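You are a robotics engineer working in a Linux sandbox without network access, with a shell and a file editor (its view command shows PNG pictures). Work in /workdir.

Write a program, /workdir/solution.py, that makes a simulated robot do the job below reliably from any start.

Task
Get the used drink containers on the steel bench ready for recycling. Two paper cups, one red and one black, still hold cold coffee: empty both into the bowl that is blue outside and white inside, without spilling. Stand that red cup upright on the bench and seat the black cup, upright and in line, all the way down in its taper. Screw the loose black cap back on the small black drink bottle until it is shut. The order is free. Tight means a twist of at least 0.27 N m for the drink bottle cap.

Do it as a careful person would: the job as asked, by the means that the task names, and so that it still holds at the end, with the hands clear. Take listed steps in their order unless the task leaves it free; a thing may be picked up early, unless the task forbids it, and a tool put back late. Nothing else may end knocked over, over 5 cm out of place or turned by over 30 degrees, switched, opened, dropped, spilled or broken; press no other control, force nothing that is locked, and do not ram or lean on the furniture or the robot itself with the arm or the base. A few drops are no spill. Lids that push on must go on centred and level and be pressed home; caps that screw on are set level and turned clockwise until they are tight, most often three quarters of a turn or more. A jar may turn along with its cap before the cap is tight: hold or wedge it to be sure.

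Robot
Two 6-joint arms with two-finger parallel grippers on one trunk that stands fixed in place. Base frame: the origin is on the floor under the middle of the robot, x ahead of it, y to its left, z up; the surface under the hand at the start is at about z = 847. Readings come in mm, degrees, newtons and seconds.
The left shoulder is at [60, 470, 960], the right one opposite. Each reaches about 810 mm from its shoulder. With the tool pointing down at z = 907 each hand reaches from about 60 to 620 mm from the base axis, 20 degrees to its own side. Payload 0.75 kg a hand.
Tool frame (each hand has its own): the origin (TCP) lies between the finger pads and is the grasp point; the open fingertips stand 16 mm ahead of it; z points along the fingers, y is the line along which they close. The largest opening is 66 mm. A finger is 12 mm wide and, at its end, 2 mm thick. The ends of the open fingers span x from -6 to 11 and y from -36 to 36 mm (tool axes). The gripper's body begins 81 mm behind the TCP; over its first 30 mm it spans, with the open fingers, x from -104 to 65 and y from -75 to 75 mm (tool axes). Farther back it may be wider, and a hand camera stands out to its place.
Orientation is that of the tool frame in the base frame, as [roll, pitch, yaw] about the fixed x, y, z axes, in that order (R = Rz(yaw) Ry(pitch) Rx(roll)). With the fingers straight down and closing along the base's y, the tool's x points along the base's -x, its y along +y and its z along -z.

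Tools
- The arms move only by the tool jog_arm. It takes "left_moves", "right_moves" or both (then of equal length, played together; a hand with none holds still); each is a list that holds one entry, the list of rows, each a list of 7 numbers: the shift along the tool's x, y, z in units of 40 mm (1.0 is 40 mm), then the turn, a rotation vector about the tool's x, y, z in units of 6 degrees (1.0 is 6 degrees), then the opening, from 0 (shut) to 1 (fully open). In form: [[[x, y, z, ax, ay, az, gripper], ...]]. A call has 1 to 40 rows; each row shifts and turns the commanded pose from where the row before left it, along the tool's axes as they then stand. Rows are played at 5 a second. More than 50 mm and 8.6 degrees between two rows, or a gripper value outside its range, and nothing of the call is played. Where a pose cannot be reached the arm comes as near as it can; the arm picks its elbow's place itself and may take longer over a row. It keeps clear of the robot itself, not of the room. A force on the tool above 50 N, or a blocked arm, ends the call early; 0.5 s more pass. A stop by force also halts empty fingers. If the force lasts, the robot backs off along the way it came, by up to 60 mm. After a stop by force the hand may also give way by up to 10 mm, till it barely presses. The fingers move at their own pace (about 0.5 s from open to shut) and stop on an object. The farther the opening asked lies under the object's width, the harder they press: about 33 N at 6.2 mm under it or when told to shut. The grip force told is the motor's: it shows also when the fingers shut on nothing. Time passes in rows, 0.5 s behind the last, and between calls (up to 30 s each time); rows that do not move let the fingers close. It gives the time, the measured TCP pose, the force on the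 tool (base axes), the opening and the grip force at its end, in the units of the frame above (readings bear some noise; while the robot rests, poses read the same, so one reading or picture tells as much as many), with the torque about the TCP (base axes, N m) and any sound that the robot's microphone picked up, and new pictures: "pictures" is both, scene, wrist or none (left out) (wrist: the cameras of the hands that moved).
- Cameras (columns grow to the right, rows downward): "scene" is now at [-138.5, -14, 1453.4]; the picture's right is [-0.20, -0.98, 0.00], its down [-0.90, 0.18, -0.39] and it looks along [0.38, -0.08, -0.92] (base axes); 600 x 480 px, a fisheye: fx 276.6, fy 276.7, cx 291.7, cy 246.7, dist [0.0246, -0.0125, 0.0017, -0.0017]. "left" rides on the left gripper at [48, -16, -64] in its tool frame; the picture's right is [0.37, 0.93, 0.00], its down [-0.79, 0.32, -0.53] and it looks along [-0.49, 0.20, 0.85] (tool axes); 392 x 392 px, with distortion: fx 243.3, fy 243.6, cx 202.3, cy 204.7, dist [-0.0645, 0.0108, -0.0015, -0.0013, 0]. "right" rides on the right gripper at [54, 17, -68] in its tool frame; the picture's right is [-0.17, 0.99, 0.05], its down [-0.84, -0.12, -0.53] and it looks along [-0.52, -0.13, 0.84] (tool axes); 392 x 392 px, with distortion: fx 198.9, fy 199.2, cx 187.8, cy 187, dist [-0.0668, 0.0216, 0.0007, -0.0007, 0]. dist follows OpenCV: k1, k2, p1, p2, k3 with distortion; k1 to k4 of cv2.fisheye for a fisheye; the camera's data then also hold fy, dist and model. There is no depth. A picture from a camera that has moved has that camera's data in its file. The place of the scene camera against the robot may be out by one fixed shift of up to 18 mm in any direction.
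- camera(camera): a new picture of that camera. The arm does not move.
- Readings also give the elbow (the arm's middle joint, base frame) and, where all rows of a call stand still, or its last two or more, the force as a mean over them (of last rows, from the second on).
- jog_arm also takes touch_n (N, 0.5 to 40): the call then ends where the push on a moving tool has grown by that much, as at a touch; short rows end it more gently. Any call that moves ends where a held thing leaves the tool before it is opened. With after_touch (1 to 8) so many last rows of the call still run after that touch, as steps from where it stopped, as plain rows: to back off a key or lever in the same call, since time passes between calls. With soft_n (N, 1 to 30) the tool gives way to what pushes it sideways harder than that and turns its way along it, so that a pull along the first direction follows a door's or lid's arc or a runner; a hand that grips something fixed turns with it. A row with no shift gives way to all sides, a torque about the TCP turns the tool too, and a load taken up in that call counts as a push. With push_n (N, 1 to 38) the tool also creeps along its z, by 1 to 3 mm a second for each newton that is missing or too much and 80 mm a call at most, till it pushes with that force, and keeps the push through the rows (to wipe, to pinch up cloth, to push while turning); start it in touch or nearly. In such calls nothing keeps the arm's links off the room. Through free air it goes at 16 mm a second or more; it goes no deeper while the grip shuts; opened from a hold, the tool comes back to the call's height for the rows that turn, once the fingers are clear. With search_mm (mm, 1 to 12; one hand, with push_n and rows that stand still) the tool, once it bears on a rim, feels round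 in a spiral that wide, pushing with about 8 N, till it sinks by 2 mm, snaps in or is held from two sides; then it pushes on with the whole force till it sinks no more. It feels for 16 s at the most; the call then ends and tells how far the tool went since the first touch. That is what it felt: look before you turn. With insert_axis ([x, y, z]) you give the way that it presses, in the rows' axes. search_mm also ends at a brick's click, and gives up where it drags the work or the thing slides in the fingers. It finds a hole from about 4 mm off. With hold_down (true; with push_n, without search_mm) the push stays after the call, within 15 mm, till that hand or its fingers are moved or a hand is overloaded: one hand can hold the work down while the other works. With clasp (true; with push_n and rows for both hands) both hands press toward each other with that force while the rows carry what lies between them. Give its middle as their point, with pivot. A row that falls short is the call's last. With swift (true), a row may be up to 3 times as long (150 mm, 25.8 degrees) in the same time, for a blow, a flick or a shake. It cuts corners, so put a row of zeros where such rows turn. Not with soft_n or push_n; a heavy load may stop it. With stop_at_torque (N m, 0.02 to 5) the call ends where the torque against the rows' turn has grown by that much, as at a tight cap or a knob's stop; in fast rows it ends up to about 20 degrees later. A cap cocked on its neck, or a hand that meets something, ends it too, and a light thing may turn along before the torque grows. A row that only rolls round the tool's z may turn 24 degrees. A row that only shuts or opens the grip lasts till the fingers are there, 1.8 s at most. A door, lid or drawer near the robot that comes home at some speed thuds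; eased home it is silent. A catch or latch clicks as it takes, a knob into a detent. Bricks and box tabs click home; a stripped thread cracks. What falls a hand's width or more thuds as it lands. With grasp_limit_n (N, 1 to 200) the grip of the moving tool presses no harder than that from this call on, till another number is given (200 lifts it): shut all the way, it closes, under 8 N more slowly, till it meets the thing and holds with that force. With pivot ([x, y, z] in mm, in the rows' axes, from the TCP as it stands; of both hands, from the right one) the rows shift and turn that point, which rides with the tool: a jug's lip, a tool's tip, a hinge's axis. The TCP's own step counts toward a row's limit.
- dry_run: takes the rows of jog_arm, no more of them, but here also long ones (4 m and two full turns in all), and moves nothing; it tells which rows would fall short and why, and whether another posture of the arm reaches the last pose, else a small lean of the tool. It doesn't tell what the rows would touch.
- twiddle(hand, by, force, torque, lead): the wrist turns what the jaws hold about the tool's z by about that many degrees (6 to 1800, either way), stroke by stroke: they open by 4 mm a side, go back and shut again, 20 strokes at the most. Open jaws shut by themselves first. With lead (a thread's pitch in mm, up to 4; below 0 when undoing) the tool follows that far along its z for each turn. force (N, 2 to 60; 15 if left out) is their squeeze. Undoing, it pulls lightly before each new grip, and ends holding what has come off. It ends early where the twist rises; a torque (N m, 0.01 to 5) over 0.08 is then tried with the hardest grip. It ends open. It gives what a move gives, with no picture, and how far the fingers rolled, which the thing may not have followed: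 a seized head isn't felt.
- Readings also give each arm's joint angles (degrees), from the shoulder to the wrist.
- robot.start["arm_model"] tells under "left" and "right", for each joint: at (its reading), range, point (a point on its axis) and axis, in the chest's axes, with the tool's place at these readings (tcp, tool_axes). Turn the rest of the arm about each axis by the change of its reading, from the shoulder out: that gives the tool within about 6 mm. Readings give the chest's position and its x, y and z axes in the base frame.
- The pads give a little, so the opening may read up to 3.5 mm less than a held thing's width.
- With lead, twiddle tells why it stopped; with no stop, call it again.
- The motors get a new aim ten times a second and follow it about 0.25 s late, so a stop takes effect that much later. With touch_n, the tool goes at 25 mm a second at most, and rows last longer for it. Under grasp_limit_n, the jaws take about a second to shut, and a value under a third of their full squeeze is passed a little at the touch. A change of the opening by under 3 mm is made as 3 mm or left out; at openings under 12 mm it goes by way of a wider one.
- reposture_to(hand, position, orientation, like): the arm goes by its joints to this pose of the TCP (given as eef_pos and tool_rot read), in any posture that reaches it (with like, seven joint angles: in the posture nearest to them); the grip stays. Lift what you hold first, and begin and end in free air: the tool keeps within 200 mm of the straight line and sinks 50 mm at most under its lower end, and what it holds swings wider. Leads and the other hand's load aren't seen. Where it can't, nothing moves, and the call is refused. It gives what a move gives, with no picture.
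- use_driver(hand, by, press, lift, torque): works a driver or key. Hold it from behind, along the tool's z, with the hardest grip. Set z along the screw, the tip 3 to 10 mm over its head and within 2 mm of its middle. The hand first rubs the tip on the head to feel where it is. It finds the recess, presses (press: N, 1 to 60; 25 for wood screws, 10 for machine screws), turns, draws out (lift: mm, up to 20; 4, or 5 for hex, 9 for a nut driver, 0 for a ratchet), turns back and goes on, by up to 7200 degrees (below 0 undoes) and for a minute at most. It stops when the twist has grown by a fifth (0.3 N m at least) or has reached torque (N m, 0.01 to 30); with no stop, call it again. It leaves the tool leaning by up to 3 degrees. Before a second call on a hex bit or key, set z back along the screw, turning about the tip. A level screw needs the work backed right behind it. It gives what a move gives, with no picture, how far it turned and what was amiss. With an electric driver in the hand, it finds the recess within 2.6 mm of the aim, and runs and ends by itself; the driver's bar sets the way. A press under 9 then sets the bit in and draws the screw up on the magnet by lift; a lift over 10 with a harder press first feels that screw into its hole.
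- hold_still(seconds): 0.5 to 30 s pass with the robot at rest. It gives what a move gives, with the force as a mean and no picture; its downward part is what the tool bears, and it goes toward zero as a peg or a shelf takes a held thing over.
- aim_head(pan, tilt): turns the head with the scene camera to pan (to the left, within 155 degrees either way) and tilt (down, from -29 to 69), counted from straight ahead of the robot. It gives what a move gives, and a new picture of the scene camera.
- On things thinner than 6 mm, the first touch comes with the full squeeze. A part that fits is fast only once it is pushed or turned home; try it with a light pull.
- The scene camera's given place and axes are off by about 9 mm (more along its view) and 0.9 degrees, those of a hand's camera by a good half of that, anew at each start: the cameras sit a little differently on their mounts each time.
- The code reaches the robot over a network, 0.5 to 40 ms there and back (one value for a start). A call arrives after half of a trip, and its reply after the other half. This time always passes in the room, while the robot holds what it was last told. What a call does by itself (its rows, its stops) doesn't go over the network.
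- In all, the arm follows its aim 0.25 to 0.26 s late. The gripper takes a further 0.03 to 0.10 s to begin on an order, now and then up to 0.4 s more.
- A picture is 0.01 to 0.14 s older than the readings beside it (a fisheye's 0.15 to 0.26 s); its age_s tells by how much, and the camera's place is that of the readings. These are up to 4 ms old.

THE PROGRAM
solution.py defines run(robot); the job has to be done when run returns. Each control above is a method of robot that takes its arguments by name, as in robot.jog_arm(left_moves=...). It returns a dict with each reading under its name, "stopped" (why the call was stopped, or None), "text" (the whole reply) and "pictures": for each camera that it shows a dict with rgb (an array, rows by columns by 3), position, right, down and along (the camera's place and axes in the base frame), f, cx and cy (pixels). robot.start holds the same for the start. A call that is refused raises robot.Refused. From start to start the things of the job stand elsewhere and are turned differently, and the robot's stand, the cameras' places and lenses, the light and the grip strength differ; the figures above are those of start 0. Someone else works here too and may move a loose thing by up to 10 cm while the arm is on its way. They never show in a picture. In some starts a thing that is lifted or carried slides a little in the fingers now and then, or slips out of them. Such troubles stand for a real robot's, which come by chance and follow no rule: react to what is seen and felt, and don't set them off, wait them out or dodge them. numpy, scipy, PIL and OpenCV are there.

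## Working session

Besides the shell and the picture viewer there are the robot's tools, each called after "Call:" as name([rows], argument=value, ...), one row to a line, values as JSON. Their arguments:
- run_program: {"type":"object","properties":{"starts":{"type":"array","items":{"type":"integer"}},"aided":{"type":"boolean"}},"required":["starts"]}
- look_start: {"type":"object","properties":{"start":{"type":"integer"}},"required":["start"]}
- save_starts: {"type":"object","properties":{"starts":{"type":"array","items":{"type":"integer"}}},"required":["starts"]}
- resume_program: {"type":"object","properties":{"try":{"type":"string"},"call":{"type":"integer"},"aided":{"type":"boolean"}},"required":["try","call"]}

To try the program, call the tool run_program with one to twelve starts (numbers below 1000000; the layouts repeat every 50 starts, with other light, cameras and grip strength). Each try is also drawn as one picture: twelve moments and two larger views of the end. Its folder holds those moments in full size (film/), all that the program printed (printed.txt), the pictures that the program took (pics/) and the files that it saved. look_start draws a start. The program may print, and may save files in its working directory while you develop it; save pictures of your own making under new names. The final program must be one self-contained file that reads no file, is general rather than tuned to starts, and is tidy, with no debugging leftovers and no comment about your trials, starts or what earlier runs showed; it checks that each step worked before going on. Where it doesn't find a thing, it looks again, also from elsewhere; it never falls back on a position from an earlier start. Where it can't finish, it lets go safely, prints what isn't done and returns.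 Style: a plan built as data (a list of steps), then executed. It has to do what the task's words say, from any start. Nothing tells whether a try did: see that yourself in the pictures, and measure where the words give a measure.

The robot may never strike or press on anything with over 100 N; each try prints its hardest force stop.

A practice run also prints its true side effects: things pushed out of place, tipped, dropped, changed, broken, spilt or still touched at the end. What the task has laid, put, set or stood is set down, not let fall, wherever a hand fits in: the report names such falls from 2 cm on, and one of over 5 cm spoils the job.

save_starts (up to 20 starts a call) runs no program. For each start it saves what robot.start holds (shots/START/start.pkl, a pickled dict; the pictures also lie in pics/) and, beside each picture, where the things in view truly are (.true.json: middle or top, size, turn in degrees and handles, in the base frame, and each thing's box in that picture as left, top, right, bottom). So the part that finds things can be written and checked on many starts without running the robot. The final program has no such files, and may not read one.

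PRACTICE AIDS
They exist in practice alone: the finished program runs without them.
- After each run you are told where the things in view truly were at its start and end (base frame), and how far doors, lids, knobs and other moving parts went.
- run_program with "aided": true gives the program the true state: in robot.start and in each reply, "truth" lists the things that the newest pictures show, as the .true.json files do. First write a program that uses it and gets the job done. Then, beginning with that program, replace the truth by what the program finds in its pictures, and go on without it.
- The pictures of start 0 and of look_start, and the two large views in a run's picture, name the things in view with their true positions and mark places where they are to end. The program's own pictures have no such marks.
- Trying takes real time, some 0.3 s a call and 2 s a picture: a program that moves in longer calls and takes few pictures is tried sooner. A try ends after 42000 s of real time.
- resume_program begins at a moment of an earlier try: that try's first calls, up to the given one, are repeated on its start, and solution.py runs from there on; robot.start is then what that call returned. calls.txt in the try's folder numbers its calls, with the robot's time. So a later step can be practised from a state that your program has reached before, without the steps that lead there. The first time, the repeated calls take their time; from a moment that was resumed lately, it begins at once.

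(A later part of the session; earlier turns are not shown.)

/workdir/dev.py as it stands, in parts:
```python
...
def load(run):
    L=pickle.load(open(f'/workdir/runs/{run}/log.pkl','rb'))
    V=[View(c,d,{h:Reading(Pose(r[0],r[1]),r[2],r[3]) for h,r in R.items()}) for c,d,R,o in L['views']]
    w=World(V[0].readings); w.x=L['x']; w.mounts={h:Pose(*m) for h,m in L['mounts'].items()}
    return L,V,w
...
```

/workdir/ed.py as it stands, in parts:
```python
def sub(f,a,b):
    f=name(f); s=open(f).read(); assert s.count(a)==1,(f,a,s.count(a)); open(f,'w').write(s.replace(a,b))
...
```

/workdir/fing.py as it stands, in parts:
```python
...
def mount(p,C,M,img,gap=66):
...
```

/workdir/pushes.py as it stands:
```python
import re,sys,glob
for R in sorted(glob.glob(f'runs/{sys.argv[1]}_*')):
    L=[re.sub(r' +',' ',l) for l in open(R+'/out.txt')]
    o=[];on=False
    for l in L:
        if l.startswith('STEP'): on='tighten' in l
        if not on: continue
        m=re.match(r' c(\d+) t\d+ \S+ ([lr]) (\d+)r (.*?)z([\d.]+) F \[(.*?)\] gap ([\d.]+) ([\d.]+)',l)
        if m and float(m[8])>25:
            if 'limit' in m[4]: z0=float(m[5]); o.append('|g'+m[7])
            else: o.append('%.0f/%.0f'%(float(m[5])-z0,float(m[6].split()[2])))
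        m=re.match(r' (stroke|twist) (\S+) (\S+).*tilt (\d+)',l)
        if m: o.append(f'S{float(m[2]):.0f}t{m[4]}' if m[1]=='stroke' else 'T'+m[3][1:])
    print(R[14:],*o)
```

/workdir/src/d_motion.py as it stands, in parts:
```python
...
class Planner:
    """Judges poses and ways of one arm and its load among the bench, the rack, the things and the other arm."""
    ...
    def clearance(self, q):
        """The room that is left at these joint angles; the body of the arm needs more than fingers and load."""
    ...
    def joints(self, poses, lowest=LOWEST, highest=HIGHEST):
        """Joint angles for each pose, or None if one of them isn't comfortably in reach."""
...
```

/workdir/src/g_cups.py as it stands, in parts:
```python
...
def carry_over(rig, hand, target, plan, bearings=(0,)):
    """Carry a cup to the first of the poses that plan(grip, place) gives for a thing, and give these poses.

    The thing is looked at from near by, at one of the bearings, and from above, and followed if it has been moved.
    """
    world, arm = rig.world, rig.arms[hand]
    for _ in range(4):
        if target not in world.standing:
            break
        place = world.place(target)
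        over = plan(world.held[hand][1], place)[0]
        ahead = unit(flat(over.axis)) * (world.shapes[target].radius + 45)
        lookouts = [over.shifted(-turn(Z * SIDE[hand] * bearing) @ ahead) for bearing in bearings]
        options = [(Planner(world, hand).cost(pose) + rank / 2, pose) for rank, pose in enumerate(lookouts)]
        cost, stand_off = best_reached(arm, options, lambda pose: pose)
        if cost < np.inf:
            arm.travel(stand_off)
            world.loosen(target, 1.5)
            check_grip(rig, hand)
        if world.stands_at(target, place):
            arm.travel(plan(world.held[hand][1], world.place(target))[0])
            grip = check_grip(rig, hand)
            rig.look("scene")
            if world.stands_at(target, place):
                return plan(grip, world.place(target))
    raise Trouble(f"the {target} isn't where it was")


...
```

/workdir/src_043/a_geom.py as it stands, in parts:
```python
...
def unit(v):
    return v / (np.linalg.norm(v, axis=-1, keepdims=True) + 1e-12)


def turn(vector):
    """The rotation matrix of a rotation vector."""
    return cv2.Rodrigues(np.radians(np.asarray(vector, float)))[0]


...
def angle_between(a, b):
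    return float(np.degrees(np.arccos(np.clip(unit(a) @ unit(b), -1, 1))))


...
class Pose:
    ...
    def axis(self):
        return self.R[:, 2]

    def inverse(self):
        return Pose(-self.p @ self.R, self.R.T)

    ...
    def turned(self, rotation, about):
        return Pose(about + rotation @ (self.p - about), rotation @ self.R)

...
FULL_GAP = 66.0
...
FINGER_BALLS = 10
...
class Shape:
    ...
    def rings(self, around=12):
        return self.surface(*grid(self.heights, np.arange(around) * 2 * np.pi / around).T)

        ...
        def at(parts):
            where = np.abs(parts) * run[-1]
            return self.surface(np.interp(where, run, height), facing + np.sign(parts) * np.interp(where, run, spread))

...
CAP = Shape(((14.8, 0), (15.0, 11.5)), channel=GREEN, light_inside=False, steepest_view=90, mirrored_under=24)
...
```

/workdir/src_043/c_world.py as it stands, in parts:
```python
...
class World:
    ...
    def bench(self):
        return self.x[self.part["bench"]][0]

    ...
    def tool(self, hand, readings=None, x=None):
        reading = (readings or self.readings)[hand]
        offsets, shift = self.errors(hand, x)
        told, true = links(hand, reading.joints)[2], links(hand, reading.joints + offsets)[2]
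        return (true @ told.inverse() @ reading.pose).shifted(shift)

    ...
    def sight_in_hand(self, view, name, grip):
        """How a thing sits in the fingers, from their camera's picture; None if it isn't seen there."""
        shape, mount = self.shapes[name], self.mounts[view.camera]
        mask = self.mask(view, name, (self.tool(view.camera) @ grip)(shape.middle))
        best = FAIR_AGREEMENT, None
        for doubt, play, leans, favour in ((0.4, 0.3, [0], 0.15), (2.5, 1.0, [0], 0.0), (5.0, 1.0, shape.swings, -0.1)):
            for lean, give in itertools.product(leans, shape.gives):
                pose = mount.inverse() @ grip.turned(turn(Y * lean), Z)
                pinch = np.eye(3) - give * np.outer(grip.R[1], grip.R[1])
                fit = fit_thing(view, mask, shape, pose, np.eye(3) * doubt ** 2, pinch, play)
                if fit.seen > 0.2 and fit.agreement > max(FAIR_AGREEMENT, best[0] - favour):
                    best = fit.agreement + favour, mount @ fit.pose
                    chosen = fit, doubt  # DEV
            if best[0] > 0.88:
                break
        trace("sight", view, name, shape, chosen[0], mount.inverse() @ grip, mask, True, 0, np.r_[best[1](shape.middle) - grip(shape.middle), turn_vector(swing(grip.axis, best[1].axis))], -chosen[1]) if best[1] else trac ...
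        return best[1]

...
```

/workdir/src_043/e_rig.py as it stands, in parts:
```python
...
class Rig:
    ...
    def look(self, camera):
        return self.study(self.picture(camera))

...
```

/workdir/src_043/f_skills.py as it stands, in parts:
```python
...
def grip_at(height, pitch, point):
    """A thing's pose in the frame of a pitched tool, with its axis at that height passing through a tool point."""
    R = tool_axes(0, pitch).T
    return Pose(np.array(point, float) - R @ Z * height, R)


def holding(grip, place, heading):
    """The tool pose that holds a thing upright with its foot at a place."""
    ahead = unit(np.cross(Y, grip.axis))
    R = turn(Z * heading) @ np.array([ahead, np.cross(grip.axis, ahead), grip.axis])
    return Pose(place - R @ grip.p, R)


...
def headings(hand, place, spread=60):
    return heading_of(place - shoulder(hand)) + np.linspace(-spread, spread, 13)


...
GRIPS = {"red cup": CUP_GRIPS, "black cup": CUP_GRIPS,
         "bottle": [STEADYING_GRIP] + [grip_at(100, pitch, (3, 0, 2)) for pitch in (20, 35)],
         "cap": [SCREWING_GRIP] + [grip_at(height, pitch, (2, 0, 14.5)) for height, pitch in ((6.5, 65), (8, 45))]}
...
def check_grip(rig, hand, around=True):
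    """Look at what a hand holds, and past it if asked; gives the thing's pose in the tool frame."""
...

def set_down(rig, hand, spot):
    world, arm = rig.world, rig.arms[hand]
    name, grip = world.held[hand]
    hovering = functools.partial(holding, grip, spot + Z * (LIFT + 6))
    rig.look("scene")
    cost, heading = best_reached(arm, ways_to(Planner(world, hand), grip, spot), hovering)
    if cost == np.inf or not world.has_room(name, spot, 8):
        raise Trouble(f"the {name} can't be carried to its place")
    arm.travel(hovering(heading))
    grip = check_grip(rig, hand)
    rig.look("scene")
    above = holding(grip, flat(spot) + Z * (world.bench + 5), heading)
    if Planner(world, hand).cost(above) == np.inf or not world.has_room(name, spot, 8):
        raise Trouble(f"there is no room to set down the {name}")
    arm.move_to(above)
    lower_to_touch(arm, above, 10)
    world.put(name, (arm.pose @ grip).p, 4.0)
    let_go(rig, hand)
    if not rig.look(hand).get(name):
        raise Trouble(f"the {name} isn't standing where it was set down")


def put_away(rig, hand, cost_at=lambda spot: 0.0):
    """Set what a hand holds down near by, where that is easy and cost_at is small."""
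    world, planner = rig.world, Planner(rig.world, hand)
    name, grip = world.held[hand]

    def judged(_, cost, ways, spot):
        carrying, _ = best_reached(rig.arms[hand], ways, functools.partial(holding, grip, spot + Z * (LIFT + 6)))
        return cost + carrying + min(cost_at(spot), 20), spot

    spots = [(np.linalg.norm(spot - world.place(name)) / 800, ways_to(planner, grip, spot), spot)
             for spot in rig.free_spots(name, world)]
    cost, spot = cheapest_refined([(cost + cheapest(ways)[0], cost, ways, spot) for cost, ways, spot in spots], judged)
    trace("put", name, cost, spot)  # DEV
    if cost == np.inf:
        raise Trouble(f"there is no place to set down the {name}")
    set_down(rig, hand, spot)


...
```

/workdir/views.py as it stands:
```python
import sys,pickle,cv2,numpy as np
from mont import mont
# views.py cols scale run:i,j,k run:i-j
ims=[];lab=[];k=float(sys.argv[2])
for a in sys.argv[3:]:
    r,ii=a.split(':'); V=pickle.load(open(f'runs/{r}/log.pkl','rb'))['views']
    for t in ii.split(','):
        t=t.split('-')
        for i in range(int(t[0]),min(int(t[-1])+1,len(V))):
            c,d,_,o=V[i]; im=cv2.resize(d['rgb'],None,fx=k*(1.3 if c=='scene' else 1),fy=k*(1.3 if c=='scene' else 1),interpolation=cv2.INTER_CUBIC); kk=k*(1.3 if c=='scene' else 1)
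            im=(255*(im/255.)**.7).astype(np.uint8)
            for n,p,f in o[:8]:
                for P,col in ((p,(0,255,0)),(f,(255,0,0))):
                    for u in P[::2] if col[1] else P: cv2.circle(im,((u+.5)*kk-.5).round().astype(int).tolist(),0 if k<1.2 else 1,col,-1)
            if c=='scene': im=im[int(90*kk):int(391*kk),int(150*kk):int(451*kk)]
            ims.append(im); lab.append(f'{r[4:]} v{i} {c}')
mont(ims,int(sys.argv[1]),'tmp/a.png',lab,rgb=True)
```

```bash
cd /workdir; sed 's/  */ /g' runs/045_start107/out.txt | awk '/shift .* cap/,0' | grep -v "sight.*\(bowl\|cup\)" | cut -c1-140 | uniq | head -90
```

```text
 shift 3.08 cap right [ 450.0 -175.0 852.2]
 c181 t314 w1914/40 r 2r z1154.2 F [0.9 0.0 4.0] gap 47.30 0.10 
 c182 t318 w1920/40 r 19r z975.5 F [-17.7 -4.0 -2.0] gap 47.30 0.10 
 c183 picture v54 right
 sight v54 right bottle ag 0.67 seen 0.49 chi 1 [-2.0 -0.4 -1.4 -1.2 0.3 -0.1] 
 sight v54 right cap ag 1.00 seen 1.00 chi 4 [-0.7 2.2 0.3 0.2 -0.1 -0.1] 
 c184 t320 w1923/40 r 5r z923.1 F [ 3.2 -0.2 6.3] gap 47.30 0.00 
 c185 picture v55 right
 sight v55 right cap ag 0.94 seen 1.00 chi 0 [-0.1 0.8 -2.3 0.6 -0.2 -0.3] 
 c186 t322 w1928/40 r 10r z896.5 F [3.9 0.7 6.4] gap 47.30 0.00 
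 settle right [ 1.5 -0.6 -0.8] 0.53 [0.0 0.0 0.0 0.0 0.0 0.0]
 c187 t323 w1929/40 r 1r z894.7 F [5.1 0.2 5.1] gap 47.30 0.00 
 settle right [ 1.5 -0.0 -2.5] 0.48 [0.0 0.0 0.2 0.3 0.0 0.0]
 c188 t324 w1929/40 r 1r z894.6 F [ 7.9 4.0 -6.2] gap 47.30 0.10 
 settle right [-1.4 0.2 -2.5] 0.41 [ 0.0 -0.1 0.2 0.3 0.2 0.0]
 c189 t325 w1930/41 r 1r z895.9 F [ 3.9 1.3 -7.8] gap 47.30 0.10 
 settle right [-1.0 0.8 -1.2] 0.36 [ 0.0 -0.3 0.1 0.3 0.2 0.0]
 c190 t325 w1931/41 r 1r z896.7 F [-0.4 -0.8 -9.6] gap 47.30 0.00 
 settle right [-0.9 1.0 -0.3] 0.39 [ 0.0 -0.4 0.0 0.3 0.2 0.0]
 c191 t326 w1932/41 r 1r z897.4 F [-2.0 -1.2 -7.7] gap 47.30 0.10 
 settle right [-0.3 0.5 0.4] 0.43 [ 0.0 -0.4 -0.0 0.2 0.2 0.0]
 c192 picture v56 right
 sight v56 right bottle ag 0.68 seen 0.50 chi 2 [-1.9 0.5 -1.5 2.1 -0.5 -0.2] 
 sight v56 right cap ag 0.74 seen 1.00 chi 0 [ 0.5 0.9 -2.9 1.2 -0.4 -0.8] 
 c193 t329 w1936/41 r 10r z873.6 F [-14.1 -9.2 3.7] gap 47.30 0.10 
 settle right [0.7 0.3 2.9] 0.45 [ 0.0 -0.4 -0.0 0.2 0.2 0.0]
 c194 t330 w1938/41 r 1r z871.9 F [4.6 1.1 6.1] gap 47.30 0.10 
 settle right [0.1 1.6 1.4] 0.44 [ 0.0 -0.1 0.1 0.6 0.2 0.0]
 c195 t330 w1939/41 r 1r z870.3 F [9.1 2.9 6.3] gap 47.30 0.00 
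 settle right [-0.1 0.9 -0.2] 0.48 [ 0.0 -0.1 0.2 0.4 0.2 0.0]
 c196 picture v57 right
 sight v57 right cap ag 0.79 seen 1.00 chi 2 [-0.8 -2.4 -3.1 10.5 -2.8 -3.2] 
 c197 t331 w1942/41 r 1r z872.8 F [-5.2 -2.2 -6.6] gap 47.30 0.10 
 settle right [-0.1 0.7 1.1] 0.39 [ 0.0 -0.1 0.2 0.4 0.2 0.0]
 c198 t332 w1943/41 r 1r z871.5 F [15.2 8.1 -3.2] gap 47.30 0.10 
 settle right [ 0.1 0.2 -0.0] 0.18 [ 0.0 -0.1 0.3 0.4 0.0 0.0]
 c199 t334 w1946/41 r 2r {'grasp_limit_n': 18} z870.5 F [9.3 6.6 0.1] gap 29.70 15.80 
 c200 t335 w1949/41 r 5r z878.7 F [-2.1 0.9 -9.4] gap 29.70 15.90 
 c201 picture v58 right
 sight v58 right cap ag 0.95 seen 0.72 chi -2 [-3.3 -1.4 6.7 -0.5 8.4 0.5] 
 c202 picture v59 scene
 sight v59 scene bottle ag 0.96 seen 0.69 chi 2 [-2.0 1.6 1.6 -0.4 0.4 -0.4] 
 Trouble the cap can't be carried to its place
 put cap inf None
 Trouble there is no place to set down the cap
 put cap inf None
 Trouble there is no place to set down the cap
 put cap inf None
 Trouble there is no place to set down the cap
 put cap inf None
 Trouble there is no place to set down the cap
 put cap inf None
 Trouble there is no place to set down the cap
 put cap inf None
 Trouble there is no place to set down the cap
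STEP 202 set the cap on the bottle
 c203 picture v60 scene
 sight v60 scene bottle ag 0.98 seen 0.69 chi 1 [-1.2 1.4 1.3 -0.4 0.4 -0.4] 
 c204 t343 w1971/45 l 13r z1131.6 F [ -8.1 11.0 -11.1] gap 66.10 0.00 
 c205 picture v61 left
 c206 t345 w1975/45 l 7r z1093.2 F [ 2.1 -3.6 6.6] gap 66.10 0.00 
 c207 picture v62 left
 c208 t348 w1981/45 l 11r z1110.2 F [-15.0 9.2 -11.3] gap 66.10 0.10 
 c209 picture v63 left
 c210 t351 w1988/45 l 13r z1156.2 F [10.8 -1.0 4.7] gap 66.10 0.10 
 c211 t352 w1989/45 reposture_to l 0r {'hand': 'left', 'position': [308.5, 466.1, 1156.2], 'like': [1.6475893136453867, -20.25970833134018, 
 c212 picture v64 scene
 sight v61 left cap ag 0.84 seen 0.55 chi 17 [-40.7 -27.8 -30.7 -0.3 6.5 5.9] 
 sight v63 left cap ag 0.62 seen 0.60 chi 8 [ 6.2 3.4 1.1 5.4 -0.2 -0.6] 
 candidate cap [ 548.5 -285.0 852.1] 0.26
 sight v61 left cap ag 0.71 seen 0.72 chi 8 [ -1.0 -26.7 0.5 1.2 3.7 3.4] 
 sight v63 left cap ag 0.00 seen 1.00 chi 0 [ 0.7 4.2 -0.5 0.0 0.0 0.0] UNSUITED MISS
 sight v61 left cap ag 0.36 seen 0.55 chi 0 [-0.3 3.4 1.5 0.3 0.1 0.1] MISS
 sight v62 left cap ag 0.35 seen 1.00 chi 2 [ 1.8 -9.6 -6.1 -2.8 1.2 2.8] MISS
 sight v63 left cap ag 0.00 seen 1.00 chi 4 [32.4 11.7 31.3 0.0 0.0 0.0] UNSUITED MISS
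 sight v64 scene cap ag 0.47 seen 1.00 chi 10 [-43.8 10.3 -2.8 -3.7 -2.2 2.5] MISS
 sight v61 left cap ag 0.57 seen 1.00 chi 11 [-2.8 2.0 -0.2 10.3 -1.9 -1.8] UNSUITED MISS
 sight v62 left cap ag 0.47 seen 1.00 chi 2 [-0.9 2.4 1.1 1.1 -2.0 -3.9] UNSUITED MISS
 sight v63 left cap ag 0.41 seen 1.00 chi 2 [-11.4 8.9 4.7 -2.4 -1.4 -1.4] MISS
 sight v64 scene cap ag 0.82 seen 1.00 chi 5 [-2.1 0.7 -1.2 -7.6 -1.9 2.2] UNSUITED MISS
 sight v62 left cap ag 1.00 seen 0.45 chi 0 [-3.2 -1.8 0.6 -0.4 -0.0 0.1] 
 sight v61 left cap ag 0.81 seen 0.53 chi 5 [-4.0 -3.4 0.1 -0.3 -0.3 -0.3] 
 candidate cap [ 439.7 -109.4 851.9] 0.39
 sight v62 left cap ag 0.48 seen 0.53 chi 0 [-3.4 -3.7 -0.5 1.4 -1.7 -3.3] MISS
 sight v61 left cap ag 0.59 seen 0.46 chi 10 [-41.4 -11.0 -19.0 -3.7 1.9 1.8] 
 sight v63 left cap ag 0.00 seen 1.00 chi 4 [ 6.4 -9.7 4.1 0.0 0.0 0.0] UNSUITED MISS
 sight v64 scene cap ag 0.65 seen 1.00 chi 6 [ 20.0 -12.3 -6.4 0.1 3.1 -3.5] UNSUITED MISS
 sight v63 left cap ag 0.73 seen 0.64 chi 1 [ 3.8 0.7 -18.3 -1.9 -1.1 -1.2] 
 sight v61 left cap ag 0.44 seen 0.65 chi 33 [-10.9 -9.5 10.8 4.9 6.0 5.4] MISS
 sight v63 left cap ag 0.48 seen 0.68 chi 2 [ 2.1 -2.0 -4.3 1.1 -3.5 -4.2] UNSUITED MISS
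```

```bash
cd /workdir && for s in 124 126; do echo == $s; sed 's/  */ /g' runs/045_start$s/out.txt | awk '/STEP .* put the black cup/,/Trouble/' | grep -v "sight.*\(bowl\|cap\|bottle\)" | grep -v picture | cut -c1-110 | awk '{print} /Trouble/{exit}'; done
```

```text
== 124
STEP 93 put the black cup in the red one
 c94 t213 w1708/41 l 40r z953.2 F [ 1.9 -3.5 5.6] gap 39.20 4.10 
 sight v34 left black cup ag 0.79 seen 0.60 chi -2 [-6.3 0.7 -7.2 -0.4 -0.6 0.3] 
 sight v34 left red cup ag 0.86 seen 0.79 chi 1 [ 0.5 0.6 -1.2 -0.9 0.1 0.8] 
 c96 t217 w1717/41 l 12r z944.3 F [ 0.9 -2.9 6.2] gap 38.20 4.30 
 sight v35 left black cup ag 0.82 seen 0.55 chi -0 [-3.0 -0.3 -3.6 -0.2 -0.2 0.2] 
 sight v36 scene red cup ag 0.62 seen 0.70 chi 1 [ 0.2 0.5 1.9 0.4 1.0 -1.2] 
 c99 t218 w1722/42 l 1r z939.3 F [ 1.4 -0.7 5.3] gap 38.20 3.90 
 settle left [ 0.3 0.6 -0.4] 0.39 [ 0.0 -0.0 0.0 -0.0 0.0 0.0]
 c100 t219 w1725/42 l 6r z919.3 F [ 1.3 -2.1 6.8] gap 38.20 4.40 
 nested [ 0.2 -1.2 -0.3]
 sight v37 left black cup ag 0.79 seen 0.41 chi -0 [-0.5 -0.2 -1.0 -0.1 -0.3 0.1] 
 c102 t221 w1730/42 l 6r z935.6 F [-0.2 1.2 -8.8] gap 38.20 3.90 
 Trouble the black cup didn't go into the red one
== 126
STEP 95 put the black cup in the red one
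 c96 t183 w1370/25 l 27r z956.9 F [ 2.5 -0.3 6.7] gap 38.90 4.10 
 sight v36 left black cup ag 0.96 seen 0.56 chi -2 [-3.9 -0.2 -5.9 0.2 -0.8 -0.2] 
 sight v36 left red cup ag 0.95 seen 0.76 chi 1 [-1.4 1.4 -3.3 0.4 0.1 0.3] 
 c98 t186 w1379/25 l 12r z950.1 F [ 3.1 -1.3 6.1] gap 38.90 4.80 
 sight v37 left black cup ag 0.98 seen 0.57 chi -0 [-0.3 0.2 0.2 -0.4 0.2 0.3] 
 sight v37 left red cup ag 0.78 seen 0.79 chi 0 [-0.5 1.3 -1.7 -0.4 -0.1 -0.1] 
 sight v38 scene red cup ag 0.80 seen 1.00 chi 1 [ 0.7 0.4 2.2 -1.7 -0.6 0.7] 
 c101 t187 w1384/25 l 1r z948.5 F [-2.5 -0.2 3.4] gap 38.90 4.00 
 settle left [ 1.2 0.7 -1.8] 0.48 [0.0 0.0 0.0 0.0 0.0 0.0]
 c102 t187 w1386/25 l 1r z947.0 F [ 16.6 -14.1 -2.5] gap 38.90 4.00 
 settle left [ 0.6 1.4 -3.3] 0.38 [ 0.0 -0.1 0.0 0.3 0.0 0.0]
 c103 t188 w1387/25 l 1r z948.3 F [-0.2 0.7 -9.6] gap 38.90 3.90 
 settle left [ 1.4 0.9 -2.0] 0.26 [ 0.0 -0.2 -0.1 0.3 0.0 0.0]
 c104 t189 w1389/25 l 1r z950.0 F [ 0.1 0.6 -9.1] gap 38.90 3.80 
 settle left [ 1.8 0.4 -0.3] 0.34 [ 0.0 -0.4 -0.1 0.3 0.0 0.0]
 c105 t190 w1391/25 l 1r z951.5 F [ 14.4 -12.7 -2.2] gap 38.90 3.70 
 settle left [1.2 0.9 1.3] 0.47 [ 0.0 -0.5 0.1 0.3 0.0 0.0]
 c106 t190 w1393/25 l 1r z950.0 F [ 3.0 -4.2 4.0] gap 38.90 4.90 
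 settle left [ 0.2 1.5 -0.2] 0.57 [ 0.0 -0.5 0.1 0.3 0.0 0.0]
 c107 t191 w1395/25 l 1r z951.2 F [-14.8 11.8 -1.5] gap 38.90 4.20 
 settle left [0.7 1.4 1.0] 0.17 [ 0.0 -0.4 -0.0 0.3 0.0 0.2]
 c108 t192 w1396/25 l 1r z951.1 F [-10.7 11.8 -0.1] gap 38.90 4.10 
 settle left [-0.7 0.3 1.0] 0.15 [ 0.1 -0.3 -0.1 0.3 0.0 0.2]
 c109 t194 w1401/25 l 8r z927.5 F [ 2.1 -1.8 5.6] gap 38.90 3.70 
 nested [ 0.2 -1.0 3.1]
 sight v39 left black cup ag 0.77 seen 0.55 chi -0 [-2.8 0.4 -1.7 -0.4 -0.8 0.4] 
 c111 t196 w1406/25 l 7r z945.6 F [-1.1 -1.1 -9.7] gap 38.90 3.70 
 Trouble the black cup didn't go into the red one
```

```bash
cd /workdir && cat > t_u.py <<'E'
from dev import *
L,V,w=load('045_start107'); at(L,w,203); w.readings=V[59].readings
n,g=w.held['right']; print(g.axis.round(2),g(CAP.middle),'pitch',90-angle_between(g.axis,-Z))
g0=GRIPS['cap'][2]; print(g0.axis,g0(CAP.middle))
P=Planner(w,'right')
for gg in (g,g0):
  for spot in ([450,-175,w.bench],[437,-108,w.bench]):
    spot=np.array(spot); print([ (None if (q:=P.joints([holding(gg,spot,h)])) is None else round(P.clearance(q[0]))) for h in headings('right',spot)])
k=0
for c,a,x in L['calls']:
    if 'clock' in x and 327<x['clock']<337:
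        print(x['clock'],[(t['centre'],t.get('tilt')) for t in x['truth'] if 'cap' in t['name']])
E
python3 t_u.py; python3 views.py 4 1 045_start107:55-58; sed -n 125,158p src/a_geom.py
```

```text
[-0.8 -0.0 -0.6] [ 0.3 -1.4 22.6] pitch 36.642376334409875
[-0.7  0.0 -0.7] [ 3.6  0.0 16.1]
[-28, -26, -26, -14, -2, -2, None, -2, -2, -2, -2, -2, -2]
[-37, -37, -37, -33, -24, -17, None, -8, -2, -2, -2, -2, -2]
[-27, -27, -27, -21, -6, None, None, None, 12, 12, 12, 12, 12]
[-37, -37, -37, -34, -27, None, None, None, -5, 3, 10, 12, 12]
328.8 [([437.0, -108.0, 857.0], 0)]
329.6 [([437.0, -108.0, 857.0], 0)]
330.3 [([437.0, -108.0, 857.0], 0)]
331.2 [([437.0, -108.0, 857.0], 0)]
331.9 [([437.0, -108.0, 857.0], 0)]
333.7 [([437.0, -108.0, 857.0], 0)]
335.2 [([436.0, -108.0, 865.0], 0)]
    R = turn(about * q[0]) @ turn(Y * q[1])
    elbow = shoulder(hand) + R @ UPPER_ARM
    R = R @ turn(Y * q[2])
    wrist = elbow + FOREARM * R[:, 2]
    R = R @ turn(about * q[3]) @ turn(Y * q[4]) @ turn(about * q[5])
    return elbow, wrist, Pose(wrist + WRIST_TO_TCP * R[:, 2], R)


def solve_joints(hand, pose):
    """Joint angles for a tool pose, with the elbow up and a positive wrist bend; None if out of reach."""
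    w = pose.p - WRIST_TO_TCP * pose.axis - shoulder(hand)
    upper, span = np.linalg.norm(UPPER_ARM), np.linalg.norm(w)
    cosine = (span ** 2 - upper ** 2 - FOREARM ** 2) / (2 * upper * FOREARM)
    if abs(cosine) > 1:
        return None
    knee, crank = np.arccos(cosine), np.arctan2(UPPER_ARM[0], UPPER_ARM[2])
    lean = np.arccos(w[2] / span) - np.arctan2(FOREARM * np.sin(knee), upper + FOREARM * cosine)
    waist, lift, elbow = heading_of(w), np.degrees(lean - crank), np.degrees(knee + crank)
    M = (turn(Z * waist) @ turn(Y * (lift + elbow))).T @ pose.R
    side = -SIDE[hand]
    return np.array([side * waist, lift, elbow, side * heading_of(M[:, 2]), angle_between(M[:, 2], Z),
                     side * heading_of([-M[2, 0], M[2, 1]])])


def arm_balls(hand, elbow, wrist, tool, gap):
    """Balls (x, y, z, radius) that fill an arm; the first FINGER_BALLS of them are the fingers."""
    own = [(3, side * (gap / 2 + 2 + 0.25 * back), FINGERTIP - back, 3.5 + 0.22 * back)
           for side in (-1, 1) for back in (5, 15, 28, 45, 65)]
    own += [(x, y, z, 22) for x, y, z in grid((-14, 14), (-55, -28, 0, 28, 55), (-101, -130))]
    own += [(50, -16 * SIDE[hand], -80, 23), (-48, 0, -108, 32), (-76, 0, -108, 32), (0, 0, -165, 40)]
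    own = np.array(own)
    limbs = np.vstack([np.linspace(wrist, elbow, 8), np.linspace(elbow, shoulder(hand), 8)])
    return np.vstack([np.column_stack([tool(own[:, :3]), own[:, 3]]), np.column_stack([limbs, np.full(16, 36)])])
```

View /workdir/tmp/a.png

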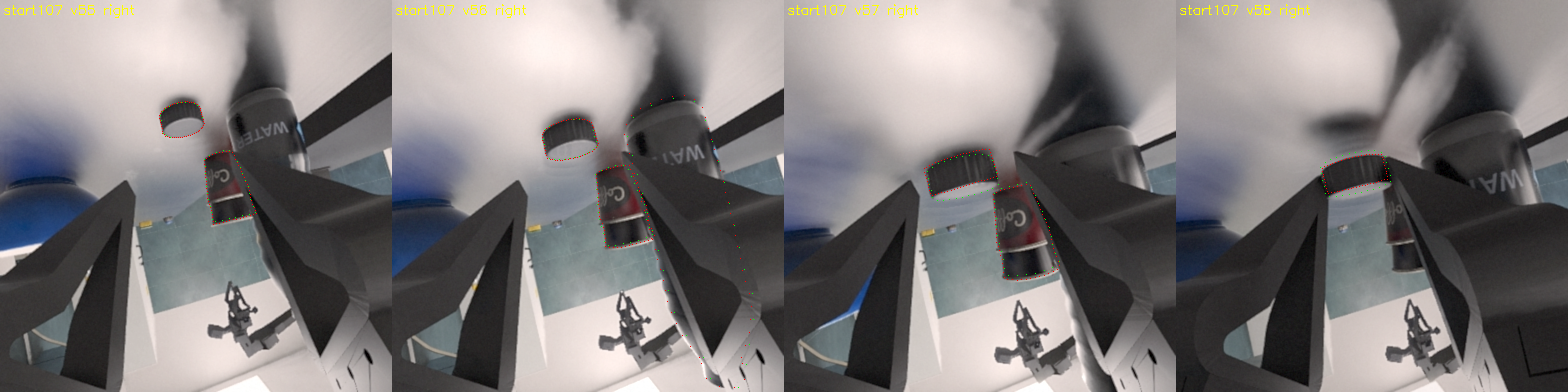

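```bash
cd /workdir && cat > /tmp/e.py <<'E'
from ed import *
sub('a','''def arm_balls(hand, elbow, wrist, tool, gap):
    """Balls (x, y, z, radius) that fill an arm; the first FINGER_BALLS of them are the fingers."""
''','''def hand_balls(hand, gap):
    """Balls (x, y, z, radius) that fill a hand, in the tool frame; the first FINGER_BALLS of them are the fingers."""
''')
sub('a','''    own = np.array(own)
    limbs''','''    return np.array(own)


def arm_balls(hand, elbow, wrist, tool, gap):
    own = hand_balls(hand, gap)
    limbs''')
sub('c','''        mask = self.mask(view, name, (self.tool(view.camera) @ grip)(shape.middle))
''','''        if 90 - angle_between(grip.inverse()(mount.p), Z) < shape.mirrored_under:
            return None
        mask = self.mask(view, name, (self.tool(view.camera) @ grip)(shape.middle))
''')
sub('f','''def set_down(rig, hand, spot):
    world, arm = rig.world, rig.arms[hand]
    name, grip = world.held[hand]
''','''def setting_grip(world, hand):
    """The grip to go by in setting a thing down: it lets the thing lean if the hand would else meet the bench."""
    name, grip = world.held[hand]
    body = hand_balls(hand, FULL_GAP)[FINGER_BALLS:]
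    far_edge = grip.p + unit(np.cross(Y, grip.axis)) * world.shapes[name].radii[0]
    while ((body[:, :3] - grip.p) @ grip.axis - body[:, 3]).min() < 11:
        grip = grip.turned(turn(-Y), far_edge)
    return grip


def set_down(rig, hand, spot):
    world, arm = rig.world, rig.arms[hand]
    name, grip = world.held[hand][0], setting_grip(world, hand)
''')
sub('f','''    grip = check_grip(rig, hand)
    rig.look("scene")
    above =''','''    check_grip(rig, hand)
    rig.look("scene")
    grip = setting_grip(world, hand)
    above =''')
sub('f','''    world, planner = rig.world, Planner(rig.world, hand)
    name, grip = world.held[hand]
''','''    world, planner = rig.world, Planner(rig.world, hand)
    name, grip = world.held[hand][0], setting_grip(world, hand)
''')
E
python3 /tmp/e.py; cat > t_u.py <<'E'
from dev import *
L,V,w=load('045_start107'); at(L,w,203); w.readings=V[59].readings
p=lambda g:round(90-angle_between(g.axis,-Z),1)
n,g=w.held['right']; s=setting_grip(w,'right'); print(p(g),p(s),s.inverse()(g(CAP.rings()))[:,2].min())
for n in GRIPS:
    for g in GRIPS[n]+([grip_at(26,35,(0,0,-3)),grip_at(44,10,(0,0,-3))] if n=='red cup' else []):
        w.held['right']=n,g; print(n,p(g),p(setting_grip(w,'right')),round(90-angle_between(g.inverse()(w.mounts['right'].p),Z)),round(90-angle_between(g.inverse()(w.mounts['left'].p),Z)),end=' | ')
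E
python3 t_u.py; sed -n 178,250p src/a_geom.py; python3 pushes.py 045
```

```text
36.6 40.6 0.03342381261465022
red cup 35.0 35.0 22 24 | red cup 45.0 45.0 30 32 | red cup 35.0 38.0 12 13 | red cup 10.0 25.0 0 3 | black cup 35.0 35.0 22 24 | black cup 45.0 45.0 30 32 | bottle 7.0 7.0 29 33 | bottle 20.0 20.0 41 44 | bottle 35.0 35.0 47 49 | cap 90.0 90.0 57 58 | cap 65.0 65.0 35 36 | cap 45.0 45.0 16 18 |         points.append((start + Y * gap / 2 + np.outer(steps, way)) * mirror)
        tangents.append(np.tile(unit(way * mirror) * sense * side, (len(steps), 1)))
    return np.vstack(points), np.vstack(tangents)


# ---------------------------------------------------------------- the things

@dataclass
class Shape:
    """A solid of revolution that stands on its origin. Its outside is dark in one colour channel."""
    profile: tuple
    channel: int
    light_inside: bool
    steepest_view: float
    mirrored_under: float = -90.0
    vagueness: float = 1.0
    gives: tuple = (0.0,)
    swings: tuple = (-24, -12, 12, 24)

    def __post_init__(self):
        self.radii, self.heights = np.array(self.profile, float).T
        self.radius, self.height = self.radii.max(), self.heights[-1]
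        self.middle = Z * self.height / 2

    def radius_at(self, height):
        return np.interp(height, self.heights, self.radii)

    def surface(self, height, radians):
        height, radians = np.broadcast_arrays(height, radians)
        r = self.radius_at(height)
        return np.stack([r * np.cos(radians), r * np.sin(radians), height], -1)

    def discs(self):
        """Slices (0, 0, height, radius) from foot to top."""
        heights = np.linspace(0, self.height, int(self.height / 8) + 2)
        return np.column_stack([0 * heights, 0 * heights, heights, self.radius_at(heights)])

    def rings(self, around=12):
        return self.surface(*grid(self.heights, np.arange(around) * 2 * np.pi / around).T)

    def outline(self, eye, count):
        """Points and tangents round the part of the dark outside that is seen from eye."""
        slopes = np.diff(self.radii) / np.diff(self.heights)
        seen = (self.radii[:-1] + slopes * (eye[2] - self.heights[:-1])) / (np.hypot(*eye[:2]) + 1e-9)
        below, above = (0 if self.light_inside else np.pi * face for face in (eye[2] < 0, eye[2] > self.height))
        corners = np.repeat(np.r_[below, np.arccos(np.clip(seen, -1, 1)), above], 2)[1:-1]
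        fine = np.linspace(0, len(corners) - 1, 8 * len(corners) - 7)
        spread, height = (np.interp(fine, np.arange(len(corners)), v) for v in (corners, np.repeat(self.heights, 2)))
        facing = np.arctan2(eye[1], eye[0])
        rays = unit(self.surface(height, facing + spread) - eye)
        run = np.r_[0, np.cumsum(np.linalg.norm(np.diff(rays, axis=0), axis=1))]

        def at(parts):
            where = np.abs(parts) * run[-1]
            return self.surface(np.interp(where, run, height), facing + np.sign(parts) * np.interp(where, run, spread))

        parts = (np.arange(count) + 0.5) * 2 / count - 1
        return at(parts), unit(at(parts + 0.2 / count) - at(parts - 0.2 / count))


RED, GREEN, BLUE = range(3)
THIN_WALLED = (0.0, 0.04, 0.08, 0.11, 0.14)
CUP = Shape(((19.0, 0), (28.1, 56.1)), channel=GREEN, light_inside=True, steepest_view=66, gives=THIN_WALLED)
BOWL = Shape(((29, 0), (47, 16), (62, 35), (70.8, 52), (73.5, 67.6)),
             channel=RED, light_inside=True, steepest_view=54, vagueness=3.0)
BOTTLE = Shape(((20.5, 0), (23.5, 5), (23.4, 50), (21.9, 100), (22.6, 117), (18.3, 135), (11.3, 150), (10.9, 162)),
               channel=GREEN, light_inside=False, steepest_view=84, gives=THIN_WALLED, swings=(0,))
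CAP = Shape(((14.8, 0), (15.0, 11.5)), channel=GREEN, light_inside=False, steepest_view=90, mirrored_under=24)
MOUTH = replace(CAP, profile=((11.25, 0), (11.25, 0.5)))
SEATED_CAP, NESTED_CUP = 155.0, 27.0
CAPPED_BOTTLE = replace(BOTTLE, profile=BOTTLE.profile[:-1] + ((14.8, 153.5), (15.0, 165)))
CUP_STACK = replace(CUP, profile=((19.0, 0), (27.0, 49), (25.6, 67), (CUP.radius, CUP.height + NESTED_CUP)),
                    vagueness=3.0)
104 |g29.20 -1/27 -3/7 S115t0 -3/21 -4/20 T.20 -4/21 T.26 -4/18 T.33 -4/14 T.25 -4/21 T.37 -4/14 T.41 -4/16 T.33 -4/21 T.49 -4/6
107
109 |g29.10 -0/26 -2/9 S64t0 -2/21 -2/18 T.16 -2/21 T.20 -2/10 T.22 -2/15 T.26 -2/14 T.21 -2/13 T.38 -2/20 T.69 -2/4
113 |g29.60 -0/16 -2/10 S119t1 -1/5 |g29.20 -1/26 -1/5 S-18t2 -1/22 -1/19 T.17 -1/22 T.33 -1/7 T.53 -1/14
114 |g29.60 -0/15 -2/8 S120t0 -2/8 |g29.30 -0/27 -2/4 S8t1 -2/19 -2/12 T.15 -2/13 T.40 -2/19 T.73 -2/6
121 |g29.50 -0/26 -2/6 S58t0 -2/20 -2/20 T.23 -2/20 T.26 -2/20 T.27 -2/18 T.22 -2/20 T.27 -2/19 T.30 -3/10 T.49 -2/3
124 |g29.50 -0/26 -2/5 S71t0 -2/22 -2/22 T.12 -2/10 T.45 -2/2
126 |g29.50 -0/24 -2/5 S61t0 -3/20 -3/18 T.22 -3/17 T.24 -3/18 T.24 -3/9 T.25 -3/10 T.38 -3/7 T.37 -3/18 T.36 -4/19 T.39 -3/10 T.46 -3/4
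136 |g29.40 -0/28 -2/0 S73t0 -2/22 -3/16 T.19 -3/21 T.22 -3/16 T.21 -3/20 T.27 -3/19 T.24 -3/22 T.41 -3/20 T.47 -3/5
137 |g29.30 -1/25 -3/4 S58t0 -3/22 -3/22 T.22 -3/21 T.18 -3/6 T.27 -3/9 T.22 -3/8 T.24 -3/14 T.27 -3/10 T.43 -3/-2
158 |g29.60 -0/28 -3/7 S92t0 -3/22 -3/22 T.17 -3/22 T.24 -3/21 T.25 -3/21 T.29 -3/22 T.28 -3/8 T.32 -3/14 T.33 -3/13 T.34 -3/13 T.34 -4/14 T.39 -4/13 T.48 -4/1
164 |g29.30 -0/24 -2/6 S62t0 -3/19 -3/17 T.23 -3/15 T.17 -3/14 T.22 -3/11 T.20 -3/14 T.27 -3/12 T.29 -3/14 T.28 -3/14 T.26 -3/12 T.38 -3/15 T.33 -3/20 T.39 -3/18 T.40 -3/14 T.42 -3/10
```

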